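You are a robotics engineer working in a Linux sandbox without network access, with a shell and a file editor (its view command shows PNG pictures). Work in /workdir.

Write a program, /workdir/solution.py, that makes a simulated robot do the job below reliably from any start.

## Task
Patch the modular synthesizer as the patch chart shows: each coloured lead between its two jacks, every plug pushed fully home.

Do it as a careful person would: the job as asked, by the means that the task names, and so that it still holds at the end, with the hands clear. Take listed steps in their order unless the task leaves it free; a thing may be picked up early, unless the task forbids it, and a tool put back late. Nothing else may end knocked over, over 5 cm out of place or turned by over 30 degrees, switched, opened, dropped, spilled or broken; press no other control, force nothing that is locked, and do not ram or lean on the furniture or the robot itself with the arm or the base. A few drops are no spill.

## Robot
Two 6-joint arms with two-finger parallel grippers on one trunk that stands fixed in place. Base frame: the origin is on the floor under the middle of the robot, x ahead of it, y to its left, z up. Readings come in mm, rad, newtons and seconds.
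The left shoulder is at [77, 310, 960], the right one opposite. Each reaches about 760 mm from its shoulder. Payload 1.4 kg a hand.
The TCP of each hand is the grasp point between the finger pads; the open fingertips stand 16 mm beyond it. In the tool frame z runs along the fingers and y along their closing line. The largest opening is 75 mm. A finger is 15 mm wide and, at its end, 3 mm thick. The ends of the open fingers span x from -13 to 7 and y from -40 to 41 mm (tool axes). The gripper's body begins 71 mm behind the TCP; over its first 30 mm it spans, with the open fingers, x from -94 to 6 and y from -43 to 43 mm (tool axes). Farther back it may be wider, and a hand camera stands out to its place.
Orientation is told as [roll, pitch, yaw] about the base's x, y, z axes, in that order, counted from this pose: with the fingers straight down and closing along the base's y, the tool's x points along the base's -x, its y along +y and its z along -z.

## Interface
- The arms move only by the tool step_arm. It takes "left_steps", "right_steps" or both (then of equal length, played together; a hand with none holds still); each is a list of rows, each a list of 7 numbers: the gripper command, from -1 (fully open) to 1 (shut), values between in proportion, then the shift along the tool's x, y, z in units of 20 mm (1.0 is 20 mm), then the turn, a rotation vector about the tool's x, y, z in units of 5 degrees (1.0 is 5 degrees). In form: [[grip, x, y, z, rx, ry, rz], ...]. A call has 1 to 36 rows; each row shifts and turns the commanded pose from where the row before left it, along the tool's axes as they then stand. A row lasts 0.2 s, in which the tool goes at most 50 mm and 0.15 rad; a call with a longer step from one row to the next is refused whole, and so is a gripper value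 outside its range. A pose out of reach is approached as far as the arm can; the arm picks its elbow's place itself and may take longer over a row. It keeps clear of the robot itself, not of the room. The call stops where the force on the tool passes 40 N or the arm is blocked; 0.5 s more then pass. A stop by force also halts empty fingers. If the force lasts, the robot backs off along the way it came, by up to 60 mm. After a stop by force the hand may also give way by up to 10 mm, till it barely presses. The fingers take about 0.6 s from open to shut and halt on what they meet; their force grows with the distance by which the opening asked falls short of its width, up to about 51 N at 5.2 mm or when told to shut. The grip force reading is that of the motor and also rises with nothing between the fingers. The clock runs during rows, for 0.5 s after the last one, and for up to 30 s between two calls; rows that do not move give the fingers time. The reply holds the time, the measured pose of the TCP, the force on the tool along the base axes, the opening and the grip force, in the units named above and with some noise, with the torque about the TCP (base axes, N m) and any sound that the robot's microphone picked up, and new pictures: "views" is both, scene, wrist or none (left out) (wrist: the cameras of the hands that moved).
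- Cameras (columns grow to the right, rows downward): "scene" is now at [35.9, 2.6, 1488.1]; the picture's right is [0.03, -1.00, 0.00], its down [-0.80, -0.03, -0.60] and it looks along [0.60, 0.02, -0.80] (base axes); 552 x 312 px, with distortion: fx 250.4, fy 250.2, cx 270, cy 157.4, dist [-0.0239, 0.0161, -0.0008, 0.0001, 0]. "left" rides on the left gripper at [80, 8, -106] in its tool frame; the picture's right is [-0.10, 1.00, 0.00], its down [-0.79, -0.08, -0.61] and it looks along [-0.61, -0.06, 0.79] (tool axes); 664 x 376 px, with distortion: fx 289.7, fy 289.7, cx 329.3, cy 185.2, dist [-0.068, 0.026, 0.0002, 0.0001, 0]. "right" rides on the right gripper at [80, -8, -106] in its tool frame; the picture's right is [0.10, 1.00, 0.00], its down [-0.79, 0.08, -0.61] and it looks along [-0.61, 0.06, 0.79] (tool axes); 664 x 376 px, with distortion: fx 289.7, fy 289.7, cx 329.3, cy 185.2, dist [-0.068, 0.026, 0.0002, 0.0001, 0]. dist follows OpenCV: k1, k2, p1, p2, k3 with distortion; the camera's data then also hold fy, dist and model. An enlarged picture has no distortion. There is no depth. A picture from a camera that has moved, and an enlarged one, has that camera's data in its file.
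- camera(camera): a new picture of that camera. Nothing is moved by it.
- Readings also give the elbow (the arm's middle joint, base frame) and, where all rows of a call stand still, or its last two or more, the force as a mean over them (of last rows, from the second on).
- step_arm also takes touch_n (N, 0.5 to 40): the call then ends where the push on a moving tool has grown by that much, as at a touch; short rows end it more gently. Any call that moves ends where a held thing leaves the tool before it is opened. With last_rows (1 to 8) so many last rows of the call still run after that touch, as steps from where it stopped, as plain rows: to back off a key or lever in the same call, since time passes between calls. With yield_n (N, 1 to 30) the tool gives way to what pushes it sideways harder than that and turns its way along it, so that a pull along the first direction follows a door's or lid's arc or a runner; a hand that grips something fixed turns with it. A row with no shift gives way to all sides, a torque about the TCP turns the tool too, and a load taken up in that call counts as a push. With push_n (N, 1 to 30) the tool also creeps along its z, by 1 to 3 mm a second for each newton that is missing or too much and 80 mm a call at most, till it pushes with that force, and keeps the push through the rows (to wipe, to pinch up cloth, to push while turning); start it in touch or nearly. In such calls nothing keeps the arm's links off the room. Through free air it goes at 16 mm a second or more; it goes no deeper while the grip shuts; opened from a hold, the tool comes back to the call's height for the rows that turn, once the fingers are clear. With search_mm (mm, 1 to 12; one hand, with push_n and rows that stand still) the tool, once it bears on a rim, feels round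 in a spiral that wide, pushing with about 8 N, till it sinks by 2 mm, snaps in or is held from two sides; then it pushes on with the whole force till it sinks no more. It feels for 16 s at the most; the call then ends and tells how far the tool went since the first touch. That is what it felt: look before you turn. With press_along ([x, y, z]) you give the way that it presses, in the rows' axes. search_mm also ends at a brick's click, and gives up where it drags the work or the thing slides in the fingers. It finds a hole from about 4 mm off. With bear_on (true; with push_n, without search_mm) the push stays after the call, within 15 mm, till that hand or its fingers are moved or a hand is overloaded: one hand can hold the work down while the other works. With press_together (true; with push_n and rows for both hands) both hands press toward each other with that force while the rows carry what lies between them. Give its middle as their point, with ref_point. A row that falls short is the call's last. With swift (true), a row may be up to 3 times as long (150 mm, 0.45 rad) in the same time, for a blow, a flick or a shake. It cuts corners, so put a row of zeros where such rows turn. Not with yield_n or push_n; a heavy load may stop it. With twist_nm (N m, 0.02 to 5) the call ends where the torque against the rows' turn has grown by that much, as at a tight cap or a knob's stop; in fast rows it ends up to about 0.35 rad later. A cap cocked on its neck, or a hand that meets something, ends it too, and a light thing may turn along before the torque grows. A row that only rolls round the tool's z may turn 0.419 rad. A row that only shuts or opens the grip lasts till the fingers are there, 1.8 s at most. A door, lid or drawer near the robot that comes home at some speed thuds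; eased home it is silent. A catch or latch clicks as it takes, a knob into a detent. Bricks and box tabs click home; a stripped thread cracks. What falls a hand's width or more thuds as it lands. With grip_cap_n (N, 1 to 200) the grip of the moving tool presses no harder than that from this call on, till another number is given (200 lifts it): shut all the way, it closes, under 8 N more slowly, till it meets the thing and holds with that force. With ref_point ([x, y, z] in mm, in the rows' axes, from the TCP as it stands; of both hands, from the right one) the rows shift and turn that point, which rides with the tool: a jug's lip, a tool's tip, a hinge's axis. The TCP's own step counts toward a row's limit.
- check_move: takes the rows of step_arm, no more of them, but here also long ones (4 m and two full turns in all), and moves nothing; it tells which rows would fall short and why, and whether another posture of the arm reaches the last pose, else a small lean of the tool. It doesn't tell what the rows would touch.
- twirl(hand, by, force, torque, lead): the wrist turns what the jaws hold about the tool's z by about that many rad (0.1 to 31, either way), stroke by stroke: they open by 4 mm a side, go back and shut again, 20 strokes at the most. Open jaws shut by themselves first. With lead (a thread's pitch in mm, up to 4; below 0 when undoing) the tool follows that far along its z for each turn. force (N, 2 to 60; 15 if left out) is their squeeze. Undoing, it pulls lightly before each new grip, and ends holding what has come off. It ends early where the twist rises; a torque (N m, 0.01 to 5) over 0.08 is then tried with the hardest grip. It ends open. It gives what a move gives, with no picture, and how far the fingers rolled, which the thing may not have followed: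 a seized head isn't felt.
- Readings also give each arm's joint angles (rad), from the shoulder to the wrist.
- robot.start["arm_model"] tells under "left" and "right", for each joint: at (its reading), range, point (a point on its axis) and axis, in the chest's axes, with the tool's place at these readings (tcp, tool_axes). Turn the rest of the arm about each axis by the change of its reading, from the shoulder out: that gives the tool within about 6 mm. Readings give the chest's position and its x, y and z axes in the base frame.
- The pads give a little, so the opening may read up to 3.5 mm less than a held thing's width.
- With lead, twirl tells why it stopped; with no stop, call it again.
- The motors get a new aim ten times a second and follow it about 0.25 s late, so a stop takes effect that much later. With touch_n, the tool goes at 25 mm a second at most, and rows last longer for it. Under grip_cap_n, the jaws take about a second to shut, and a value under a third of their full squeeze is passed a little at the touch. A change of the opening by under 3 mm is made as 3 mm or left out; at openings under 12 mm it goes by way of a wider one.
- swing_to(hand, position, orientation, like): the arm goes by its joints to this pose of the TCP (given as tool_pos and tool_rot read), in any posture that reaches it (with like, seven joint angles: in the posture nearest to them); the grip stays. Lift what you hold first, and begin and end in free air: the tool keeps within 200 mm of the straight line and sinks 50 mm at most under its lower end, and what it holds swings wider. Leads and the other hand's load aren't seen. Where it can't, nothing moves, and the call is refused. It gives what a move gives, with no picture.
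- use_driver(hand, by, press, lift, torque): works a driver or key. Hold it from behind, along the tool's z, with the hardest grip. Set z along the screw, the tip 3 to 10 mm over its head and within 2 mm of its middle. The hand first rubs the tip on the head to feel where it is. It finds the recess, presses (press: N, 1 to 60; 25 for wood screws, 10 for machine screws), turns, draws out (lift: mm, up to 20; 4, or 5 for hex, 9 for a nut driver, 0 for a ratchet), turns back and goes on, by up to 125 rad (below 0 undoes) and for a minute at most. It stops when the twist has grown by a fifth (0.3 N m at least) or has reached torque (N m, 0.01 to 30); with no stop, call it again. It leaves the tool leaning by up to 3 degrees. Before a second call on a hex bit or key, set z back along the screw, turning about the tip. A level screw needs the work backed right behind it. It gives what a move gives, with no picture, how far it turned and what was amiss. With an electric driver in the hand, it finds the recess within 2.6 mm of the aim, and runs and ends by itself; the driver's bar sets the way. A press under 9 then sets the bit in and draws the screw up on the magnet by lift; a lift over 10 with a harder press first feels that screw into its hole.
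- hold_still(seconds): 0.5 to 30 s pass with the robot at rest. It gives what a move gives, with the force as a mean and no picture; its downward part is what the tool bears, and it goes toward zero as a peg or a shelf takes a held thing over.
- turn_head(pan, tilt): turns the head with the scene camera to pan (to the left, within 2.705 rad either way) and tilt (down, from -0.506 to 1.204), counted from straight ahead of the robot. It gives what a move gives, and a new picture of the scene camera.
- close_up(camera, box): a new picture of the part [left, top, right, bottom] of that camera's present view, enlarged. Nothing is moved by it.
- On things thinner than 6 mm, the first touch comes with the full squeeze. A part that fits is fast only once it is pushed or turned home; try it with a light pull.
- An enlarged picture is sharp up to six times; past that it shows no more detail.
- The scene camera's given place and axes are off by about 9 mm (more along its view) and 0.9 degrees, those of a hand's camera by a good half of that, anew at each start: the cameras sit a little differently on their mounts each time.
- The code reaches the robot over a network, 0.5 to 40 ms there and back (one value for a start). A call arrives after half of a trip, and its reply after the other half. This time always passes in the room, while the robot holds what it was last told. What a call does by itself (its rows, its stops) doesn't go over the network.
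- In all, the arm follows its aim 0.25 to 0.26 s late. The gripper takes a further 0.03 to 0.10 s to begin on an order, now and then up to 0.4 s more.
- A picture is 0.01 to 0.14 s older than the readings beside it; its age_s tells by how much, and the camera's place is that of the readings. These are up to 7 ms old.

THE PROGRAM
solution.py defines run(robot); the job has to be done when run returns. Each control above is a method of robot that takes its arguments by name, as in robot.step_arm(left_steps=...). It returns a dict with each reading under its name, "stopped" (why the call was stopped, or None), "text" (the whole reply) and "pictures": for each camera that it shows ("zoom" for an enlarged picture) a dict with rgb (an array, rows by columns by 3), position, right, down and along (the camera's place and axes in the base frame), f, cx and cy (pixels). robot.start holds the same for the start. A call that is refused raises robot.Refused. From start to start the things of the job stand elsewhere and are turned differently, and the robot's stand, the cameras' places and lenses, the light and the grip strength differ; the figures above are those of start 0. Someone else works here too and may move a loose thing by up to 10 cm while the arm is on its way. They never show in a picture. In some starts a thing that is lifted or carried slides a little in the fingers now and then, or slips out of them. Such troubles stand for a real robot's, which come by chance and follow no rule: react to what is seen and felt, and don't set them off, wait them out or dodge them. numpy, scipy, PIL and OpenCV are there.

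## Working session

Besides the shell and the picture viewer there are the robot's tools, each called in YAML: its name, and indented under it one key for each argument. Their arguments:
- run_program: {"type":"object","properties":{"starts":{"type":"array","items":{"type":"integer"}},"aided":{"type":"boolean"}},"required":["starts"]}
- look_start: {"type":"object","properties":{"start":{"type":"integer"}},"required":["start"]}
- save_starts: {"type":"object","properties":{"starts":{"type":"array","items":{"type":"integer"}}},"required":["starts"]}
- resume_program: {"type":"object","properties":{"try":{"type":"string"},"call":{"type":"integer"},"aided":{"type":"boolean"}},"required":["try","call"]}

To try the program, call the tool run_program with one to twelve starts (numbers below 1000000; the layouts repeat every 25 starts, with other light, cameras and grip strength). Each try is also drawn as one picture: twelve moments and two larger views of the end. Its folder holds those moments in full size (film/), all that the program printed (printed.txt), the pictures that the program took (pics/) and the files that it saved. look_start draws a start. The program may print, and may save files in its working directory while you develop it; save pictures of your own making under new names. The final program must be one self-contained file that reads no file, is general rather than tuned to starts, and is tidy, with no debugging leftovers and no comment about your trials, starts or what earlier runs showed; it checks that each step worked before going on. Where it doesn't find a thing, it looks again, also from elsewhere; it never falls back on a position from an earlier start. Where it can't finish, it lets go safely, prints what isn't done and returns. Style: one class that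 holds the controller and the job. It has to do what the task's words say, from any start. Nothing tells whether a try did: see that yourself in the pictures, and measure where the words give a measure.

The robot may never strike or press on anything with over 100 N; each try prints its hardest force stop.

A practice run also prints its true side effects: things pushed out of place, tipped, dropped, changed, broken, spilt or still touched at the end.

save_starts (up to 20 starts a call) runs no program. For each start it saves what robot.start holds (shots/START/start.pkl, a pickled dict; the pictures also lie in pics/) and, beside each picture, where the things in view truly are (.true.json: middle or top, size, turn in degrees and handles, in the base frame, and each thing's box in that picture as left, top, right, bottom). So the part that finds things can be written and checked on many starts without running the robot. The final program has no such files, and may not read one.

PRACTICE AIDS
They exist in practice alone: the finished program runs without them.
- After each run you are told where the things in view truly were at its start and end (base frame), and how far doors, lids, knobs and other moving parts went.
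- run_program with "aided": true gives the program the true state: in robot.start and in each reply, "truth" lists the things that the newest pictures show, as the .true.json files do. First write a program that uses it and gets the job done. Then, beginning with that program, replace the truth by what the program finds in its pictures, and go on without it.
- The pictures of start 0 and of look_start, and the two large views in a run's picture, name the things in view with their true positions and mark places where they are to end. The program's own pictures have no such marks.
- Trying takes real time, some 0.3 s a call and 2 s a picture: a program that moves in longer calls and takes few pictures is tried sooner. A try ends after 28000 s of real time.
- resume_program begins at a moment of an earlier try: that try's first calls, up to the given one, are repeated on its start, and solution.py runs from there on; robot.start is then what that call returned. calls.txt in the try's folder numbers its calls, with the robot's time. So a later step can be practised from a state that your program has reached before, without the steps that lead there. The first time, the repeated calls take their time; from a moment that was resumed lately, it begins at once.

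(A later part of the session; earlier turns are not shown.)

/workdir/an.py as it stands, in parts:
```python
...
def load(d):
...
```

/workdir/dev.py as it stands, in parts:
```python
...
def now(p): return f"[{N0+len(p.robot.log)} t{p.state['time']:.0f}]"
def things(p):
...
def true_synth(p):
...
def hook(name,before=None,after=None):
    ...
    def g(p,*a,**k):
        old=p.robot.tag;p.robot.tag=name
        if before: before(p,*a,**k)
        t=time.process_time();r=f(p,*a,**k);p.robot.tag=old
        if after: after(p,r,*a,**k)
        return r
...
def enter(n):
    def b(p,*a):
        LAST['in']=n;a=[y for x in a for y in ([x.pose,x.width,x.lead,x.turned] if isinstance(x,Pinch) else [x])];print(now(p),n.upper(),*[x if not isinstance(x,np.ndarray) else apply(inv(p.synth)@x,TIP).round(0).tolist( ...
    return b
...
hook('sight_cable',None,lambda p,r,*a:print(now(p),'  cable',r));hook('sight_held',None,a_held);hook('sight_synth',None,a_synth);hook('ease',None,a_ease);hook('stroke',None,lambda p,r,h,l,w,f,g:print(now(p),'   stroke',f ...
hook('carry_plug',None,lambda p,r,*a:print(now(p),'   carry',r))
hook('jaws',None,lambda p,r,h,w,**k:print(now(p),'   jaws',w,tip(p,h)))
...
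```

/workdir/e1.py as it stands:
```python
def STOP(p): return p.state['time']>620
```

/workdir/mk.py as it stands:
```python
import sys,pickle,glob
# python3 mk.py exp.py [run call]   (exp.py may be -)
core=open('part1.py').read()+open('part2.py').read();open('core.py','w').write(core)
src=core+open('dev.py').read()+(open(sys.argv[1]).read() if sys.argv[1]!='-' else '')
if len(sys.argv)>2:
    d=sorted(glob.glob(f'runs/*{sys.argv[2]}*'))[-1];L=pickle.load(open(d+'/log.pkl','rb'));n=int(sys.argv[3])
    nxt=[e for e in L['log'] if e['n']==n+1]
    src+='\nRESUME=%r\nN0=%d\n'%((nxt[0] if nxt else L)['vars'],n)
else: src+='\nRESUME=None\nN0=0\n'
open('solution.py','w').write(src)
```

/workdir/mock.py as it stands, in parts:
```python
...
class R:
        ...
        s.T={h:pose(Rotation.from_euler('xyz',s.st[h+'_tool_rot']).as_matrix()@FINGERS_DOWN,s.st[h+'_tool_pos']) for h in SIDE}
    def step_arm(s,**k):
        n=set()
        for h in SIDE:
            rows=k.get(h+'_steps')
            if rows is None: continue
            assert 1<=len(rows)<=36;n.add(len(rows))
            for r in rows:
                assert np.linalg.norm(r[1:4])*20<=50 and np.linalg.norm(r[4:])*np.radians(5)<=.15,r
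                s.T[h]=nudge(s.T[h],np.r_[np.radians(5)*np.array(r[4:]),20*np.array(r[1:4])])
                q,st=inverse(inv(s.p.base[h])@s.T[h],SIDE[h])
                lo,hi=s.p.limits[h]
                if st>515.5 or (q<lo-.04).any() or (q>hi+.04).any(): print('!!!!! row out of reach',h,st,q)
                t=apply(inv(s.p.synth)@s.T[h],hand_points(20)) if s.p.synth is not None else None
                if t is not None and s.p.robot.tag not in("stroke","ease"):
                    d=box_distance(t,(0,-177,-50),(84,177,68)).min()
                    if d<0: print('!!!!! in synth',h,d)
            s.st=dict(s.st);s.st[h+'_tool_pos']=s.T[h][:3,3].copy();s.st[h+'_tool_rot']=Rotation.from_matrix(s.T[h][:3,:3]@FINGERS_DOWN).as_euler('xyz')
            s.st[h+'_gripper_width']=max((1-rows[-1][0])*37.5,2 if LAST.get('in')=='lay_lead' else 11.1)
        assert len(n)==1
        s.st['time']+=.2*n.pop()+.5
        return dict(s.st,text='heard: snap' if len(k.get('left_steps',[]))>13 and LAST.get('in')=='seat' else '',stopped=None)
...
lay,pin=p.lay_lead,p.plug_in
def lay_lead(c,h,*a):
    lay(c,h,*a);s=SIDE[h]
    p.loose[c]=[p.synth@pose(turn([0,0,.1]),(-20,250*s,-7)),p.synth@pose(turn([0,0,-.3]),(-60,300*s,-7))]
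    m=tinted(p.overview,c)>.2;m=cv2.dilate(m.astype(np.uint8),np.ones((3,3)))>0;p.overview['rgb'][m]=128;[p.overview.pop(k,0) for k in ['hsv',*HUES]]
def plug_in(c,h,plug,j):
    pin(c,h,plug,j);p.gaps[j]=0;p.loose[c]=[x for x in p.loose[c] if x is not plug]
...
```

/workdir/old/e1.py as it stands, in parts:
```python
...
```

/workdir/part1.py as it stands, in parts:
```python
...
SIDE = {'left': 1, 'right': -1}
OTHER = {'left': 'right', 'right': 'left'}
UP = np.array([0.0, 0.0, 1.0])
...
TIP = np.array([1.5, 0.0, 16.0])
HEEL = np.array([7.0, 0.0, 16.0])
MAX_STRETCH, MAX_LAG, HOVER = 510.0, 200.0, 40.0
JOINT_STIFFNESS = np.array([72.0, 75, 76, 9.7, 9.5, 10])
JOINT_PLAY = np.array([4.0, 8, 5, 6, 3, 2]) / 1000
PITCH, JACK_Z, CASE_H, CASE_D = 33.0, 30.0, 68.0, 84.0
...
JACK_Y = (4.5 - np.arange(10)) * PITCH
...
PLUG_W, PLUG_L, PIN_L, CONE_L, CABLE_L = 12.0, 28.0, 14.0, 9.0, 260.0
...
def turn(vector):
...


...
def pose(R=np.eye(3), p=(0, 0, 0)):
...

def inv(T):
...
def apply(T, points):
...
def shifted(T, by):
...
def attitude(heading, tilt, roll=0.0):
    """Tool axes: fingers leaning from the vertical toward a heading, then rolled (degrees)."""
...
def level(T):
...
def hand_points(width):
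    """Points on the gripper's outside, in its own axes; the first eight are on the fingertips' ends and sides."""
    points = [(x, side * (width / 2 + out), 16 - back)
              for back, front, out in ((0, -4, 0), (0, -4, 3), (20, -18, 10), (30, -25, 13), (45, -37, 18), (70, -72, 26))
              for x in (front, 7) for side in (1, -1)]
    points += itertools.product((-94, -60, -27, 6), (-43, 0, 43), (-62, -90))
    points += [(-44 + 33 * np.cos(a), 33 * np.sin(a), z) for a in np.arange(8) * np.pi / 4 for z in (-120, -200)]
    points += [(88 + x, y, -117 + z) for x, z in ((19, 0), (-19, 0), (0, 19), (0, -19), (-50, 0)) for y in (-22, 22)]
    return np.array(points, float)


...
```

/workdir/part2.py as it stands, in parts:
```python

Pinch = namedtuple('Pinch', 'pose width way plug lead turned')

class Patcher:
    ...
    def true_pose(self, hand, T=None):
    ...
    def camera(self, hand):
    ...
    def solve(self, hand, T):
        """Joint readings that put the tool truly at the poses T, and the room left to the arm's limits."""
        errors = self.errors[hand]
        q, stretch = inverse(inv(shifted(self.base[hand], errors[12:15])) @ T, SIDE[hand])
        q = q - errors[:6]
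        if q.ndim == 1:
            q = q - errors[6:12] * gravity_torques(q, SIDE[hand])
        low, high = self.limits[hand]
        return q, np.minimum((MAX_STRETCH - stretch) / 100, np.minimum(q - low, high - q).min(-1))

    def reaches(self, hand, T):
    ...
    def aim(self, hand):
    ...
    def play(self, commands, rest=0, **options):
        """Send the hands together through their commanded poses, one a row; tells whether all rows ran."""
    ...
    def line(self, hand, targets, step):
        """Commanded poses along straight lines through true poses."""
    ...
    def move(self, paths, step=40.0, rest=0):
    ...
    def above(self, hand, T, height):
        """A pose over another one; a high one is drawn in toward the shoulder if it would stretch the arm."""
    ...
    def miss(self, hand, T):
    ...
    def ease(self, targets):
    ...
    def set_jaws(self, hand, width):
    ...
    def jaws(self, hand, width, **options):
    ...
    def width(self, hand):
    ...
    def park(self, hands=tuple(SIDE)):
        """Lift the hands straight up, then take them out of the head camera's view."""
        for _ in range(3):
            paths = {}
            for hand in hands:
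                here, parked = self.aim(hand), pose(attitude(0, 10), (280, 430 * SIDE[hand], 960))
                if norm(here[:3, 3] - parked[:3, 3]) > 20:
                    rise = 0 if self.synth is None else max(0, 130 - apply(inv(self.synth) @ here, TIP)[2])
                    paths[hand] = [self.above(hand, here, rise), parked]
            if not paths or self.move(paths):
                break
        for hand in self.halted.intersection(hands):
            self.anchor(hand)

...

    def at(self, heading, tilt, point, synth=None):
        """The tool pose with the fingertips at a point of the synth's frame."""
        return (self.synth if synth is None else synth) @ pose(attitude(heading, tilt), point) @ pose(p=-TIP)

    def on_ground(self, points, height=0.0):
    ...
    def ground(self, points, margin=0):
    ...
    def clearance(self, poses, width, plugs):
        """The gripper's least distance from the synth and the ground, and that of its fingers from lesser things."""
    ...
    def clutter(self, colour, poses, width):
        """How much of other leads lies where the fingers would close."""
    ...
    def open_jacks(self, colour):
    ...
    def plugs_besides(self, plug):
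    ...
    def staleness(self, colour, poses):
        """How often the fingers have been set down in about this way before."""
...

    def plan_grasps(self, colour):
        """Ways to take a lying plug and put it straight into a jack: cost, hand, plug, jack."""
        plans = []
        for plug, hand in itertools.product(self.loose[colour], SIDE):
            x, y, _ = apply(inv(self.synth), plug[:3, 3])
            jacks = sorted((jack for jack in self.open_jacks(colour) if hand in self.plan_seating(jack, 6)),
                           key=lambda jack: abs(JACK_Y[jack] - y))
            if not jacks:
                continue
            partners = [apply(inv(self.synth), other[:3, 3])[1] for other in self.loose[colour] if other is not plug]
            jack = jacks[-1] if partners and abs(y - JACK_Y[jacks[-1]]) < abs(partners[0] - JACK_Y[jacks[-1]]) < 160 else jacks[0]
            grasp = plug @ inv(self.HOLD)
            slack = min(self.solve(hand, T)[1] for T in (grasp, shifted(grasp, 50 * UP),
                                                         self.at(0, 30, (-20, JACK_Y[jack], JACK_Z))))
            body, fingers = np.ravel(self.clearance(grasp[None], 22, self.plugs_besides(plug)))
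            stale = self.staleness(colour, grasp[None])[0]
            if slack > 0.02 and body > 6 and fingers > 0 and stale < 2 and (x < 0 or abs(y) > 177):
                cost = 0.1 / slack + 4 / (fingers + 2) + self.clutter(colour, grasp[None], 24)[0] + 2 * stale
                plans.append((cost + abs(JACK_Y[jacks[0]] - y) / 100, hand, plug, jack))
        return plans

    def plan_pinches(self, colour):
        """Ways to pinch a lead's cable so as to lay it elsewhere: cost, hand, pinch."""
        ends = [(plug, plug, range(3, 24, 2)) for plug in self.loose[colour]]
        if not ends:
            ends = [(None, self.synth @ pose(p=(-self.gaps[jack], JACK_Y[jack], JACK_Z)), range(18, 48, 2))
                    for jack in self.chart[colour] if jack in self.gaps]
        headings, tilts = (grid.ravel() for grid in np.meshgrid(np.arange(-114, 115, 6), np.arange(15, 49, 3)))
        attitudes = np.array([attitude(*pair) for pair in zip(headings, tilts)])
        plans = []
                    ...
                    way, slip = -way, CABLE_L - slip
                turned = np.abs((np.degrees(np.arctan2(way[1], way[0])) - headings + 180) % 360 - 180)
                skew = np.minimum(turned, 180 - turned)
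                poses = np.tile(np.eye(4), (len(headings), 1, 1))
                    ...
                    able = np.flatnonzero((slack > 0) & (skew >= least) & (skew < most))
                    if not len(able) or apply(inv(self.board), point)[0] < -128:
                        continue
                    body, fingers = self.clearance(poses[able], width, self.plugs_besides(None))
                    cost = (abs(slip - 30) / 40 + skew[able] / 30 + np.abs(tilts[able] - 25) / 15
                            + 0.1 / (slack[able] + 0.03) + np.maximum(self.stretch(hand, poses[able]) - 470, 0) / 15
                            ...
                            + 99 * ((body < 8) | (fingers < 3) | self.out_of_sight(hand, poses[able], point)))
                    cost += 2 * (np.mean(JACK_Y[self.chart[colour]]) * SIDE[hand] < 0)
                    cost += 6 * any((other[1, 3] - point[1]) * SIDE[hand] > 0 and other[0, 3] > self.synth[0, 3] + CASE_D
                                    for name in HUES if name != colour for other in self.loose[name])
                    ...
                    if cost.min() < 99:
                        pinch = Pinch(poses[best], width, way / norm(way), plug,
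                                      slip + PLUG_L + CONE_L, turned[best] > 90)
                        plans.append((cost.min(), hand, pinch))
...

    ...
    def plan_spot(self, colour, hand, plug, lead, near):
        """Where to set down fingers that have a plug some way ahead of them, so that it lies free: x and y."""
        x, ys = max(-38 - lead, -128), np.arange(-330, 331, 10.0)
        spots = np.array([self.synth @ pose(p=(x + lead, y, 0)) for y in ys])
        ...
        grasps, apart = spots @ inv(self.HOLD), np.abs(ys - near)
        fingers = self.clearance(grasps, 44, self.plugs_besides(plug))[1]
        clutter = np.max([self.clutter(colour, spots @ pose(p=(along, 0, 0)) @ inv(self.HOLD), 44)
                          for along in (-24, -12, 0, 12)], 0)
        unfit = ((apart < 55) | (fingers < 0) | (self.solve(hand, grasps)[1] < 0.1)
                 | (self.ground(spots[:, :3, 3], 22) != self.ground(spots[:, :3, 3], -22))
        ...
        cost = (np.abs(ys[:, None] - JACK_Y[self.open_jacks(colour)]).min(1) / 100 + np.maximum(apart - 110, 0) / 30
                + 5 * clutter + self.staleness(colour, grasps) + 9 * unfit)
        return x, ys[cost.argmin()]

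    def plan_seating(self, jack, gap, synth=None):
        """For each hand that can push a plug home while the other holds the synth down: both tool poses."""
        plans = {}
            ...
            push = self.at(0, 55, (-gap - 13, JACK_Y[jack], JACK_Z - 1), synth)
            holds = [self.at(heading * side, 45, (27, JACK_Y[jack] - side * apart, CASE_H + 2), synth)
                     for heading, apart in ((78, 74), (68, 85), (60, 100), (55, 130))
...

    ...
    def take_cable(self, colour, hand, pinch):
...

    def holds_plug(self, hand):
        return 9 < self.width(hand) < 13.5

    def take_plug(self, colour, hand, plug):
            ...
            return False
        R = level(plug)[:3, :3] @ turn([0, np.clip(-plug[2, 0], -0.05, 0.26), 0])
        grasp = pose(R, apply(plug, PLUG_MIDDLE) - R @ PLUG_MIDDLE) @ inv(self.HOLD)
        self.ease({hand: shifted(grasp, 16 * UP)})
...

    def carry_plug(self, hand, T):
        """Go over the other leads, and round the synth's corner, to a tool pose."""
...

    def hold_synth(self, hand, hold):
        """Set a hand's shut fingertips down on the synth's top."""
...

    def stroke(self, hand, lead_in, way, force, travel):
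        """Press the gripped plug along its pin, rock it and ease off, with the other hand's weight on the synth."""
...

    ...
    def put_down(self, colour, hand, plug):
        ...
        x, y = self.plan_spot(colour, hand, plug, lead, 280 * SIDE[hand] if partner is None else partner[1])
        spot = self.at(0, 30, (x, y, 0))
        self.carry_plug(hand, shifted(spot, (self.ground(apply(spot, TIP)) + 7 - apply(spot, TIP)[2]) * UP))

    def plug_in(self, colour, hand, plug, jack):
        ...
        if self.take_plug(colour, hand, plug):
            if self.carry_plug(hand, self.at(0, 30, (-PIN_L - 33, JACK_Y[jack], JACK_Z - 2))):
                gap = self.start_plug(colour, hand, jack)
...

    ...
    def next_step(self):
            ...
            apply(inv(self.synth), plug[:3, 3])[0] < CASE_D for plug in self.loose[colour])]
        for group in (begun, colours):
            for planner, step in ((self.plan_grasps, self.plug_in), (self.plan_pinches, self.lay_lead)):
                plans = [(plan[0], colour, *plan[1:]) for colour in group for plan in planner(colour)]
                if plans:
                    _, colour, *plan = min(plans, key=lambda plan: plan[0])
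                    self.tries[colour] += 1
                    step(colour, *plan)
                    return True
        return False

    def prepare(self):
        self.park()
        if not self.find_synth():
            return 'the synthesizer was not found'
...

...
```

```bash
cd /workdir; python3 - <<'E'
s=open('part2.py').read()
def rep(a,b):
    global s
    assert s.count(a)==1,(s.count(a),a);s=s.replace(a,b)
rep("""        return q, np.minimum((MAX_STRETCH - stretch) / 100, np.minimum(q - low, high - q).min(-1))
""","""        room = np.minimum(MAX_STRETCH - stretch, T[..., 0, :] @ [*HAND_CAMERA, 1] - STAND_FRONT) / 100
        return q, np.minimum(room, np.minimum(q - low, high - q).min(-1))
""")
rep("""                    paths[hand] = [self.above(hand, here, rise), parked]
""","""                    outward = 0.6 * rise * SIDE[hand] * (self.width(hand) < 1)
                    paths[hand] = [shifted(self.above(hand, here, rise), (0, outward, 0)), parked]
""")
rep("""    def at(self, heading, tilt, point, synth=None):
        \"\"\"The tool pose with the fingertips at a point of the synth's frame.\"\"\"
        return (self.synth if synth is None else synth) @ pose(attitude(heading, tilt), point) @ pose(p=-TIP)
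""","""    def at(self, heading, tilt, point, synth=None, roll=0):
        \"\"\"The tool pose with the fingertips at a point of the synth's frame.\"\"\"
        return (self.synth if synth is None else synth) @ pose(attitude(heading, tilt, roll), point) @ pose(p=-TIP)

    def grounded(self, T, height):
        \"\"\"A tool pose lowered or raised till the fingertips are that far over the board or the table.\"\"\"
        tip = apply(T, TIP)
        return shifted(T, (self.ground(tip) + height - tip[2]) * UP)
""")
a=s.index("    def plan_grasps");b=s.index("    def plan_pinches")
s=s[:a]+'''    def jacks_for(self, colour, hand):
        return [jack for jack in self.open_jacks(colour) if hand in self.plan_seating(jack, 6)]

    def can_finish(self, colour, hand):
        return self.jacks_for(colour, hand) == self.open_jacks(colour)

    def choose_jack(self, colour, hand, plug):
        """The nearest jack that a hand can put a plug into, unless the other plug has more use for it."""
        y, partner = apply(inv(self.synth), plug[:3, 3])[1], self.partner(colour, plug)
        jacks = sorted(self.jacks_for(colour, hand), key=lambda jack: abs(JACK_Y[jack] - y))
        if len(jacks) > 1 and partner is not None and abs(y - JACK_Y[jacks[1]]) < abs(partner[1] - JACK_Y[jacks[1]]) < 160:
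            return jacks[1]
        return jacks[0] if jacks else None

    def plan_grasps(self, colour):
        """Ways to take a lying plug: cost, hand, plug, and its jack, or None if it is to be laid out for the other hand."""
        plans = []
        for plug, hand in itertools.product(self.loose[colour], SIDE):
            x, y, _ = apply(inv(self.synth), plug[:3, 3])
            grasp, jack = plug @ inv(self.HOLD), self.choose_jack(colour, hand, plug)
            slack = min(self.solve(hand, T)[1] for T in (grasp, shifted(grasp, 50 * UP)))
            body, fingers = np.ravel(self.clearance(grasp[None], 22, self.plugs_besides(plug)))
            stale = self.staleness(colour, grasp[None])[0]
            if slack > 0.02 and body > 6 and fingers > 0 and stale < 2 and (x < 0 or abs(y) > 177):
                cost = 0.1 / slack + 4 / (fingers + 2) + self.clutter(colour, grasp[None], 24)[0] + 2 * stale
                cost += 8 if jack is None else np.abs(JACK_Y[self.jacks_for(colour, hand)] - y).min() / 100
                plans.append((cost, hand, plug, jack))
        return plans

'''+s[b:]
rep("""                    if not len(able) or apply(inv(self.board), point)[0] < -128:""","""                    if not len(able) or apply(inv(self.board), point)[0] < -128:""")
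rep("""                    cost += 2 * (np.mean(JACK_Y[self.chart[colour]]) * SIDE[hand] < 0)
""","""                    cost += 3 * (hand not in finishers)
""")
rep("""        plans = []
        for plug, end, places in ends:""","""        plans, finishers = [], [hand for hand in SIDE if self.can_finish(colour, hand)]
        for plug, end, places in ends:""")
rep("""        x, ys = max(-38 - lead, -128), np.arange(-330, 331, 10.0)""","""        x, ys = max(-38 - lead, -112), np.arange(-330, 331, 10.0)""")
rep("""                + 5 * clutter + self.staleness(colour, grasps) + 9 * unfit)""","""                + np.maximum(np.hypot(x, apart) + lead - CABLE_L - 40, 0) / 10
                + 5 * clutter + self.staleness(colour, grasps) + 9 * unfit)""")
a=s.index("            holds = [self.at(heading * side, 45");b=s.index("        return plans\n\n    # ---- steps")
s=s[:a]+'''            holds = [self.at(70 * side, 47, (22, JACK_Y[jack] - side * apart, CASE_H + 2), synth, 45 * side)
                     for apart in (76, 100, 130) if abs(JACK_Y[jack] - side * apart) < 168]
            if holds and self.solve(OTHER[hand], holds[0])[1] > 0.1 and self.reaches(hand, push):
                plans[hand] = push, holds
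'''+s[b:]
rep("""while the other holds the synth down: both tool poses.""","""while the other holds the synth down: its pose, and those of holds.""")
a=s.index("    def lay_lead");b=s.index("    def holds_plug")
s=s[:a]+'''    def tow(self, hand, targets):
        """Carry a pinched cable in short stretches, but no farther once it pulls back on the hand."""
        commands = self.line(hand, targets, 20)
        for first in range(0, len(commands), 2):
            if not self.play({hand: commands[first:first + 2]}) or norm(self.miss(hand, self.aim(hand))) > 16:
                return False
        return True

    def shift_lead(self, colour, hand, pinch, near):
        """Draw a pinched cable over the others, so that its plug comes to lie free."""
        heading, tilt = pinch.laying(hand)
        x, y = self.plan_spot(colour, hand, pinch.plug, pinch.lead, near)
        first = apply(inv(self.synth) @ pinch.pose, TIP)[1]
        path = [shifted(self.true_pose(hand), 60 * UP)] + [self.at(heading, tilt, (x, along, 55)) for along in (first, y)]
        if self.tow(hand, path):
            self.move({hand: [self.grounded(path[-1], 6)]}, 18)
        else:
            self.move({hand: [self.true_pose(hand), self.grounded(self.true_pose(hand), 15)]}, 18)

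    def fetch_lead(self, colour, hand, pinch):
        """Carry a hanging lead round the synth, and lay it out on the side of the hand that is to plug it in."""
        side, (heading, tilt) = SIDE[hand], pinch.laying(hand)
        x = min(apply(inv(self.synth) @ pinch.pose, TIP)[0], 140)
        carry = [self.above(hand, pinch.pose, height) for height in (45, 120)]
        carry += [self.at(heading, tilt, (x, 250 * side, 280)), self.at(heading, tilt, (0, 260 * side, 280))]
        drop, near = np.array([-15, 260 * side]), 280 * side
        if not self.can_finish(colour, hand):
            drop, near = np.array([-60, -85 * side]), -85 * side
            carry += [self.at(heading, 45, (drop[0], y, 300)) for y in (200 * side, drop[1])]
        end = self.plan_spot(colour, hand, pinch.plug, pinch.lead, near)
        lower = [self.at(heading, tilt, (*point, z)) for point, z in ((drop, 150), ((drop + end) / 2, 70), (end, 25))]
        if self.move({hand: carry}, 28):
            self.move({hand: lower + [self.grounded(lower[-1], 6)]}, 18)

    def lay_lead(self, colour, hand, pinch):
        """Pinch the cable, and lay the lead where its plugs can be taken, apart from each other."""
        partner, x = self.partner(colour, pinch.plug), apply(inv(self.synth) @ pinch.pose, TIP)[0]
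        if self.take_cable(colour, hand, pinch):
            if len(self.open_jacks(colour)) == 1 or (partner is not None and max(partner[0], x) < CASE_D):
                self.shift_lead(colour, hand, pinch, partner[1])
            else:
                self.fetch_lead(colour, hand, pinch)
        self.jaws(hand, 22)

'''+s[b:]
rep("""Pinch = namedtuple('Pinch', 'pose width way plug lead turned')""","""Pinch = namedtuple('Pinch', 'pose width way plug lead heading tilt')""")
rep("""                        pinch = Pinch(poses[best], width, way / norm(way), plug,
                                      slip + PLUG_L + CONE_L, turned[best] > 90)""","""                        pinch = Pinch(poses[best], width, way / norm(way), plug, slip + PLUG_L + CONE_L,
                                      -95 * SIDE[hand] * (turned[best] > 90), min(35, tilts[best]))""")
rep("""        heading, tilt = pinch.laying(hand)
""","""        heading, tilt = pinch.heading, pinch.tilt
""")
rep("""        side, (heading, tilt) = SIDE[hand], pinch.laying(hand)""","""        side, heading, tilt = SIDE[hand], pinch.heading, pinch.tilt""")
rep("""        R = level(plug)[:3, :3] @ turn([0, np.clip(-plug[2, 0], -0.05, 0.26), 0])
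""","""        roll = (np.arctan2(plug[2, 1], plug[2, 2]) + np.pi / 4) % (np.pi / 2) - np.pi / 4
        R = (level(plug)[:3, :3] @ turn([0, np.clip(-plug[2, 0], -0.05, 0.26), 0])
             @ turn([np.sign(roll) * np.clip(2 * (abs(roll) - 0.3), 0, 0.45), 0, 0]))
""")
a=s.index("    def hold_synth");b=s.index("    def stroke")
s=s[:a]+'''    def hold_synth(self, hand, holds):
        """Set a hand's shut fingertips down on the synth's top, at the first of these poses that the other arm allows."""
        if any(norm(self.miss(hand, hold)) < 9 for hold in holds):
            return True
        self.set_jaws(hand, 0)
        for hold in holds:
            path = [shifted(self.above(hand, hold, height), (0, 0.7 * (height - 20) * SIDE[hand], 0)) for height in (70, 35, 20)]
            if (self.move({hand: path}, rest=1) and self.ease({hand: shifted(hold, 8 * UP)})
                    and self.ease({hand: shifted(hold, -3 * UP)})):
                return True
        return False

'''+s[b:]
rep("""        spot = self.at(0, 30, (x, y, 0))
        self.carry_plug(hand, shifted(spot, (self.ground(apply(spot, TIP)) + 7 - apply(spot, TIP)[2]) * UP))
""","""        self.carry_plug(hand, self.grounded(self.at(0, 30, (x, y, 0)), 7))
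""")
rep("""        \"\"\"Take a lying plug to its jack and seat it; one that won't enter is laid down again.\"\"\"""","""        \"\"\"Take a lying plug to its jack and seat it; one that has no jack or won't enter is laid down again.\"\"\"""")
rep("""            if self.carry_plug(hand, self.at(0, 30, (-PIN_L - 33""","""            if jack is not None and self.carry_plug(hand, self.at(0, 30, (-PIN_L - 33""")
a=s.index("        for group in (begun, colours):");b=s.index("    def prepare")
s=s[:a]+'''        for group in (begun, colours):
            for planner, step in ((self.plan_grasps, self.plug_in), (self.plan_pinches, self.lay_lead)):
                plans = [(colour, *min(found, key=lambda plan: plan[0])) for colour in group for found in [planner(colour)] if found]
                # A lead that has to change sides goes first, with those in its way, while the far side is free.
                first = {hand for colour, _, hand, *_ in plans if not self.can_finish(colour, hand)}
                if plans:
                    colour, _, *plan = min(plans, key=lambda plan: (plan[2] not in first, plan[1]))
                    self.tries[colour] += 1
                    step(colour, *plan)
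                    return True
        return False

'''+s[b:]
open('part2.py','w').write(s)
s=open('part1.py').read()
rep("""MAX_STRETCH, MAX_LAG, HOVER = 510.0, 200.0, 40.0
""","""HAND_CAMERA = np.array([88.0, 0.0, -117.0])
MAX_STRETCH, STAND_FRONT, MAX_LAG, HOVER = 510.0, 190.0, 200.0, 40.0
""")
rep("""    points += [(88 + x, y, -117 + z) for x, z in""","""    points += [HAND_CAMERA + (x, y, z) for x, z in""")
open('part1.py','w').write(s)
s=open('dev.py').read()
rep("[x.pose,x.width,x.lead,x.turned]","[x.pose,x.width,x.lead,x.heading]")
rep("hook('carry_plug',","hook('tow',None,lambda p,r,h,*a:print(now(p),'   tow',r,tip(p,h)));hook('hold_synth',None,lambda p,r,h,*a:r or print(now(p),'   hold None'))\nhook('carry_plug',")
open('dev.py','w').write(s)
E
python3 mk.py -; for k in 1 6 10 21 23; do python3 mock.py 007_start$k | grep "!!!\|LAY\|Error\|^{\|TAKE\|spot\|START" | cut -c1-120 | grep -v "TAKE\|START"| head -20; done
```

```text
[7 t15] LAY_LEAD yellow left [212.0, 156.0, -2.0, -36.0, 45.0] 42 67.0 0
[11 t21]   spot (-105.0, np.float64(170.0))
!!!!! in synth right -3.0505748543525755
!!!!! in synth right -2.3880757149164538
[69 t112] LAY_LEAD green right [202.0, -156.0, -2.0, 36.0, 45.0] 42 77.0 0
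[73 t118]   spot (-112, np.float64(-170.0))
!!!!! in synth left -0.9604935099595764
[131 t208] LAY_LEAD red left [202.0, 66.0, -1.0, -54.0, 48.0] 54 77.0 0
[135 t217]   spot (-112, np.float64(170.0))
!!!!! in synth right -0.05352466295533986
!!!!! in synth right -3.250450004308334
[193 t307] LAY_LEAD blue right [203.0, -66.0, -1.0, 54.0, 48.0] 54 77.0 0
[197 t316]   spot (-112, np.float64(-170.0))
!!!!! in synth left -1.6395165851399014
{1: 0, 2: 0, 7: 0, 4: 0, 0: 0, 5: 0, 8: 0, 6: 0} {0, 1, 2, 4, 5, 6, 7, 8} 406.8999999999985 255
[7 t15] LAY_LEAD yellow left [181.0, 157.0, -2.0, -30.0, 30.0] 32 97.0 0
[11 t21]   spot (-112, np.float64(170.0))
!!!!! in synth right -0.1506275924888314
!!!!! in synth right -3.3388456196045695
!!!!! in synth right -3.119419013759625
[69 t112] LAY_LEAD green right [203.0, -156.0, -2.0, 36.0, 45.0] 42 77.0 0
[73 t119]   spot (-112, np.float64(-170.0))
[131 t209] LAY_LEAD red left [201.0, 66.0, -2.0, -60.0, 45.0] 54 77.0 0
[135 t217]   spot (-112, np.float64(170.0))
!!!!! in synth right -0.3806838220216662
!!!!! in synth right -3.566838730596899
!!!!! in synth right -1.171489923124625
[193 t307] LAY_LEAD blue right [201.0, -66.0, -1.0, 54.0, 48.0] 54 77.0 0
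[197 t317]   spot (-112, np.float64(-170.0))
{1: 0, 2: 0, 7: 0, 4: 0, 0: 0, 5: 0, 8: 0, 6: 0} {0, 1, 2, 4, 5, 6, 7, 8} 407.29999999999865 255
[7 t15] LAY_LEAD yellow left [212.0, 157.0, -2.0, -30.0, 39.0] 42 67.0 0
[11 t21]   spot (-105.0, np.float64(170.0))
!!!!! in synth right -2.636106141670581
!!!!! in synth right -1.8684268652665423
[69 t110] LAY_LEAD green right [212.0, -156.0, -2.0, 30.0, 39.0] 42 67.0 0
[73 t117]   spot (-105.0, np.float64(-170.0))
!!!!! in synth left -0.6937080204850332
[131 t207] LAY_LEAD red left [202.0, 66.0, -2.0, -60.0, 45.0] 54 77.0 0
[135 t215]   spot (-112, np.float64(170.0))
!!!!! in synth right -0.001117752998553101
!!!!! in synth right -3.188795251049143
[193 t305] LAY_LEAD blue right [203.0, -66.0, -1.0, 54.0, 48.0] 54 77.0 0
[197 t313]   spot (-112, np.float64(-170.0))
!!!!! in synth left -1.386210455217082
{1: 0, 2: 0, 7: 0, 4: 0, 0: 0, 5: 0, 8: 0, 6: 0} {0, 1, 2, 4, 5, 6, 7, 8} 402.2999999999986 255
[7 t16] LAY_LEAD green right [213.0, -157.0, -2.0, 30.0, 42.0] 42 67.0 0
[11 t22]   spot (-105.0, np.float64(-170.0))
!!!!! in synth left -0.22178266593361684
!!!!! in synth left -3.411115809078666
!!!!! in synth left -1.7639412098937868
[69 t112] LAY_LEAD blue right [202.0, -66.0, -1.0, 54.0, 48.0] 54 77.0 0
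[73 t119]   spot (-112, np.float64(-170.0))
!!!!! in synth left -0.44323601387722533
!!!!! in synth left -3.6302757294450885
!!!!! in synth left -0.00939706066759527
!!!!! in synth left -3.2014467013453185
[131 t210] LAY_LEAD red right [202.0, 24.0, -1.0, 60.0, 48.0] 54 77.0 0
[135 t219]   spot (-112, np.float64(150.0))
!!!!! in synth left -2.510882613095248
[171 t280]   spot (np.float64(-55.0), np.float64(90.0))
[7 t15] LAY_LEAD yellow left [213.0, 156.0, -2.0, -30.0, 39.0] 42 67.0 0
[11 t21]   spot (-105.0, np.float64(170.0))
!!!!! in synth right -1.7533275675774576
!!!!! in synth right -1.0401399003774117
[69 t111] LAY_LEAD green right [214.0, -156.0, -2.0, 30.0, 39.0] 42 67.0 0
[73 t118]   spot (-105.0, np.float64(-170.0))
!!!!! in synth left -1.50168244601457
[131 t207] LAY_LEAD red left [202.0, 66.0, -1.0, -54.0, 48.0] 54 77.0 0
[135 t215]   spot (-112, np.float64(170.0))
!!!!! in synth right -2.512085893846205
[193 t305] LAY_LEAD blue right [202.0, -66.0, -1.0, 54.0, 48.0] 54 77.0 0
[197 t312]   spot (-112, np.float64(-170.0))
!!!!! in synth left -2.255545663891951
!!!!! in synth left -0.7934269112279964
{1: 0, 2: 0, 7: 0, 4: 0, 0: 0, 5: 0, 8: 0, 6: 0} {0, 1, 2, 4, 5, 6, 7, 8} 402.49999999999847 255Traceback (most recent call last):
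  File "/workdir/mock.py", line 58, in <module>
    p.patch();print(p.gaps,p.seated,p.state['time'],len(r.log))
    ~~~~~~~^^
  File "<string>", line 1341, in patch
  File "<string>", line 1407, in g
  File "<string>", line 1318, in next_step
  File "<string>", line 976, in plan_grasps
  File "<string>", line 750, in clearance
  File "<string>", line 91, in box_distance
ValueError: setting an array element with a sequence. The requested array has an inhomogeneous shape after 1 dimensions. The detected shape was (3,) + inhomogeneous part.
```

```bash
cd /workdir; python3 - <<'E'
s=open('part2.py').read()
def rep(a,b):
    global s
    assert s.count(a)==1,(s.count(a),a);s=s.replace(a,b)
rep("""        first = apply(inv(self.synth) @ pinch.pose, TIP)[1]
        path = [shifted(self.true_pose(hand), 60 * UP)] + [self.at(heading, tilt, (x, along, 55)) for along in (first, y)]
""","""        start = apply(inv(self.synth) @ pinch.pose, TIP)
        height = 55 if start[0] < 0 else 110
        path = [shifted(self.true_pose(hand), height * UP)]
        path += [self.at(heading, tilt, (x, along, height)) for along in (start[1], y)]
""")
open('part2.py','w').write(s)
s=open('mock.py').read()
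rep("""    lay(c,h,*a);s=SIDE[h]
    p.loose[c]=[p.synth@pose(turn([0,0,.1]),(-20,250*s,-7)),p.synth@pose(turn([0,0,-.3]),(-60,300*s,-7))]
""","""    lay(c,h,*a);s=SIDE[h]
    p.loose[c]=[p.synth@pose(turn([0,0,.1]),(-30,170*s,2)),p.synth@pose(turn([0,0,-.3]),(-40,240*s,-7))]
    if not p.can_finish(c,h): p.loose[c]=[p.synth@pose(turn([0,0,.1]),(-35,-150*s,2)),p.synth@pose(turn([0,0,-.3]),(-50,-85*s,2))]
""")
open('mock.py','w').write(s)
s=open('dev.py').read()
rep("hook('carry_plug',","""def a_move(p,r,paths,*a,**k):
    if p.robot.tag=='fetch_lead' and a==(28,):
        p.robot.camera(camera='scene');S=true_synth(p)
        if S is not None: print(now(p),'   hanging',r,tip(p,list(paths)[0]),[apply(inv(S),a['centre']).round() for a in things(p) if a['name']=='patch plug' and apply(inv(S),a['centre'])[2]>40])
hook('fetch_lead');hook('move',None,a_move)
hook('carry_plug',""")
rep("old=p.robot.tag;p.robot.tag=name\n","old=p.robot.tag;p.robot.tag=old if name=='move' else name\n")
open('dev.py','w').write(s)
s=open('mock.py').read()
rep("    def step_arm(s,**k):","    def camera(s,**k): return dict(text='',stopped=None)\n    def step_arm(s,**k):")
open('mock.py','w').write(s)
E
python3 mk.py -; for k in 21; do python3 mock.py 007_start$k | grep "!!!\|LAY\|Error\|^{\|TAKE\|spot\|START" | cut -c1-120 | grep -v "in synth"| head -40; done
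python3 - <<'E'
import glob,json,re
for d in sorted(glob.glob('/workdir/shots/*'),key=lambda d:int(d.split('/')[-1])):
    f=glob.glob(d+'/pics/*scene.true.json')
    if f:
        t=json.load(open(f[0]));t=t['things'] if isinstance(t,dict) else t
        print(d.split('/')[-1],[round(a['centre'][1]) for a in t if a['name']=='modular synthesizer'],end='; ')
E
```

```text
[7 t16] LAY_LEAD green right [213.0, -157.0, -2.0, 30.0, 42.0] 42 67.0 0
[11 t22]   spot (-105.0, np.float64(-170.0))
[16 t34] TAKE_PLUG green right [-29.0, -170.0, 18.0, 7.0, 180.0]
[21 t41] START_PLUG green right 7
[43 t72] TAKE_PLUG green right [-39.0, -240.0, 9.0, -16.0, 180.0]
[48 t81] START_PLUG green right 4
[70 t111] LAY_LEAD blue right [202.0, -66.0, -1.0, 54.0, 48.0] 54 77.0 0
[74 t118]   spot (-112, np.float64(-170.0))
[79 t130] TAKE_PLUG blue right [-29.0, -170.0, 18.0, 7.0, 180.0]
[84 t137] START_PLUG blue right 8
[106 t169] TAKE_PLUG blue right [-39.0, -240.0, 9.0, -16.0, 180.0]
[111 t177] START_PLUG blue right 6
[133 t208] LAY_LEAD red right [202.0, 24.0, -1.0, 60.0, 48.0] 54 77.0 0
[137 t216]   spot (-112, np.float64(150.0))
[143 t234] TAKE_PLUG red left [-34.0, 150.0, 18.0, 7.0, 180.0]
[148 t242] START_PLUG red left 0
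[170 t272] TAKE_PLUG red left [-49.0, 85.0, 18.0, -16.0, 180.0]
[175 t281] START_PLUG red left 5
[197 t315] LAY_LEAD yellow left [201.0, 156.0, -1.0, -36.0, 48.0] 42 77.0 0
[201 t321]   spot (-112, np.float64(170.0))
[206 t334] TAKE_PLUG yellow left [-39.0, 240.0, 9.0, -16.0, 180.0]
[211 t343] START_PLUG yellow left 1
{7: 0, 4: 0, 8: 0, 6: 0, 0: 0, 5: 0, 1: 0} {0, 1, 4, 5, 6, 7, 8} 372.4999999999991 233
0 [-20]; 1 []; 2 [-20]; 3 [-20]; 4 [-70]; 5 [-20]; 6 [80]; 7 [-120]; 8 [-20]; 9 [-20]; 10 [30]; 11 [-20]; 12 [-18]; 13 [30]; 14 [-20]; 15 [30]; 16 [-26]; 17 [30]; 18 [-20]; 19 [-70]; 20 [-70]; 21 [-120]; 22 [-20]; 23 [-20]; 24 [-20]; 
```

```bash
cd /workdir; python3 - <<'E'
s=open('part2.py').read()
def rep(a,b):
    global s
    assert s.count(a)==1,(s.count(a),a);s=s.replace(a,b)
rep("""        fingers = self.clearance(grasps, 44, self.plugs_besides(plug))[1]
""","""        fingers = self.clearance(shifted_all(grasps), 22, self.plugs_besides(plug))[1]
""".replace("shifted_all(grasps)","spots @ pose(p=(10, 0, 0)) @ inv(self.HOLD)"))
rep("(apart < 55) | (fingers < 0) | ","(apart < 55) | ")
rep("""                + 5 * clutter + self.staleness(colour, grasps) + 9 * unfit)""","""                + np.maximum(10 - fingers, 0) / 2 + 5 * clutter + self.staleness(colour, grasps) + 12 * unfit)""")
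open('part2.py','w').write(s)
E
python3 mk.py -; for k in 21 6; do python3 mock.py 007_start$k | grep "!!!\|LAY\|Error\|^{\|spot\|START" | cut -c1-120 | grep -v "in synth"| head -40; done; sed -n '/def plan_spot/,/def plan_seating/p' part2.py
```

```text
[7 t16] LAY_LEAD green right [213.0, -157.0, -2.0, 30.0, 42.0] 42 67.0 0
[11 t22]   spot (-105.0, np.float64(-170.0))
[21 t41] START_PLUG green right 7
[48 t81] START_PLUG green right 4
[70 t111] LAY_LEAD blue right [202.0, -66.0, -1.0, 54.0, 48.0] 54 77.0 0
[74 t118]   spot (-112, np.float64(-170.0))
[84 t137] START_PLUG blue right 8
[111 t177] START_PLUG blue right 6
[133 t208] LAY_LEAD red right [202.0, 24.0, -1.0, 60.0, 48.0] 54 77.0 0
[137 t216]   spot (-112, np.float64(150.0))
[148 t242] START_PLUG red left 0
[175 t281] START_PLUG red left 5
[197 t315] LAY_LEAD yellow left [201.0, 156.0, -1.0, -36.0, 48.0] 42 77.0 0
[201 t321]   spot (-112, np.float64(150.0))
[211 t343] START_PLUG yellow left 1
{7: 0, 4: 0, 8: 0, 6: 0, 0: 0, 5: 0, 1: 0} {0, 1, 4, 5, 6, 7, 8} 372.6999999999991 233
[7 t15] LAY_LEAD yellow left [181.0, 157.0, -2.0, -30.0, 30.0] 32 97.0 0
[11 t21]   spot (-112, np.float64(170.0))
[21 t41] START_PLUG yellow left 2
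[48 t80] START_PLUG yellow left 1
[70 t111] LAY_LEAD green right [203.0, -156.0, -2.0, 36.0, 45.0] 42 77.0 0
[74 t118]   spot (-112, np.float64(-170.0))
[84 t139] START_PLUG green right 7
[111 t178] START_PLUG green right 4
[133 t208] LAY_LEAD red left [201.0, 66.0, -2.0, -60.0, 45.0] 54 77.0 0
[137 t215]   spot (-112, np.float64(170.0))
[147 t234] START_PLUG red left 0
[174 t275] START_PLUG red left 5
[196 t305] LAY_LEAD blue right [201.0, -66.0, -1.0, 54.0, 48.0] 54 77.0 0
[200 t314]   spot (-112, np.float64(-170.0))
[210 t336] START_PLUG blue right 8
[237 t374] START_PLUG blue right 6
{2: 0, 1: 0, 7: 0, 4: 0, 0: 0, 5: 0, 8: 0, 6: 0} {0, 1, 2, 4, 5, 6, 7, 8} 403.89999999999867 259
    def plan_spot(self, colour, hand, plug, lead, near):
        """Where to set down fingers that have a plug some way ahead of them, so that it lies free: x and y."""
        x, ys = max(-38 - lead, -112), np.arange(-330, 331, 10.0)
        spots = np.array([self.synth @ pose(p=(x + lead, y, 0)) for y in ys])
        spots[:, 2, 3] = self.ground(spots[:, :3, 3]) + PLUG_W / 2
        grasps, apart = spots @ inv(self.HOLD), np.abs(ys - near)
        fingers = self.clearance(spots @ pose(p=(10, 0, 0)) @ inv(self.HOLD), 22, self.plugs_besides(plug))[1]
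        clutter = np.max([self.clutter(colour, spots @ pose(p=(along, 0, 0)) @ inv(self.HOLD), 44)
                          for along in (-24, -12, 0, 12)], 0)
        unfit = ((apart < 55) | (self.solve(hand, grasps)[1] < 0.1)
                 | (self.ground(spots[:, :3, 3], 22) != self.ground(spots[:, :3, 3], -22))
                 | ((x + lead > -25) & (np.abs(ys) < 215)))
        cost = (np.abs(ys[:, None] - JACK_Y[self.open_jacks(colour)]).min(1) / 100 + np.maximum(apart - 110, 0) / 30
                + np.maximum(np.hypot(x, apart) + lead - CABLE_L - 40, 0) / 10
                + np.maximum(10 - fingers, 0) / 2 + 5 * clutter + self.staleness(colour, grasps) + 12 * unfit)
        return x, ys[cost.argmin()]

    def plan_seating(self, jack, gap, synth=None):
```

```bash
cd /workdir; python3 - <<'E'
s=open('part2.py').read()
def rep(a,b):
    global s
    assert s.count(a)==1,(s.count(a),a);s=s.replace(a,b)
rep("""        fingers = self.clearance(spots @ pose(p=(10, 0, 0)) @ inv(self.HOLD), 22, self.plugs_besides(plug))[1]
""","""        fingers = np.min([self.clearance(spots @ pose(p=(10, 0, 0)) @ inv(self.HOLD), width, self.plugs_besides(plug))[1]
                          for width in (0, 22)], 0)
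""")
rep("max(-38 - lead, -112)","max(-38 - lead, -116)")
rep("cost = (abs(slip - 30) / 40 + skew","cost = (abs(slip - 30) / 40 + 2 * (slip > 50) + skew")
open('part2.py','w').write(s)
E
python3 mk.py -; for k in 21 6; do python3 mock.py 007_start$k | grep "!!!\|LAY\|Error\|^{\|spot" | cut -c1-120 | grep -v "in synth"| head -40; done; echo "def STOP(p): return p.state['time']>700" > e1.py; python3 mk.py e1.py
```

```text
[7 t16] LAY_LEAD green right [213.0, -157.0, -2.0, 30.0, 42.0] 42 67.0 0
[11 t22]   spot (-105.0, np.float64(-170.0))
[70 t111] LAY_LEAD blue right [202.0, -66.0, -1.0, 54.0, 48.0] 54 77.0 0
[74 t118]   spot (-115.0, np.float64(-170.0))
[133 t208] LAY_LEAD red right [202.0, 24.0, -1.0, 60.0, 48.0] 54 77.0 0
[137 t216]   spot (-115.0, np.float64(150.0))
[197 t315] LAY_LEAD yellow left [201.0, 156.0, -1.0, -36.0, 48.0] 42 77.0 0
[201 t321]   spot (-115.0, np.float64(100.0))
{7: 0, 4: 0, 8: 0, 6: 0, 0: 0, 5: 0, 1: 0} {0, 1, 4, 5, 6, 7, 8} 373.2999999999991 233
[7 t15] LAY_LEAD yellow left [210.0, 156.0, -2.0, -30.0, 39.0] 42 67.0 0
[11 t21]   spot (-105.0, np.float64(170.0))
[70 t111] LAY_LEAD green right [203.0, -156.0, -2.0, 36.0, 45.0] 42 77.0 0
[74 t118]   spot (-115.0, np.float64(-170.0))
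[133 t207] LAY_LEAD red left [201.0, 66.0, -2.0, -60.0, 45.0] 54 77.0 0
[137 t215]   spot (-115.0, np.float64(170.0))
[196 t305] LAY_LEAD blue right [201.0, -66.0, -1.0, 54.0, 48.0] 54 77.0 0
[200 t314]   spot (-115.0, np.float64(-170.0))
{2: 0, 1: 0, 7: 0, 4: 0, 0: 0, 5: 0, 8: 0, 6: 0} {0, 1, 2, 4, 5, 6, 7, 8} 403.6999999999987 259
```

```bash
cd /workdir; sed -i 's|np.maximum(apart - 110, 0) / 30|np.maximum(apart - 110, 0) / 12|' part2.py; python3 mk.py -; python3 mock.py 007_start21 | grep "!!!\|LAY\|Error\|^{\|spot" | cut -c1-120 | grep -v "in synth"| tail -3;  python3 mk.py e1.py
```

```text
[197 t315] LAY_LEAD yellow left [201.0, 156.0, -1.0, -36.0, 48.0] 42 77.0 0
[201 t321]   spot (-115.0, np.float64(180.0))
{7: 0, 4: 0, 8: 0, 6: 0, 0: 0, 5: 0, 1: 0} {0, 1, 4, 5, 6, 7, 8} 372.4999999999991 233
```

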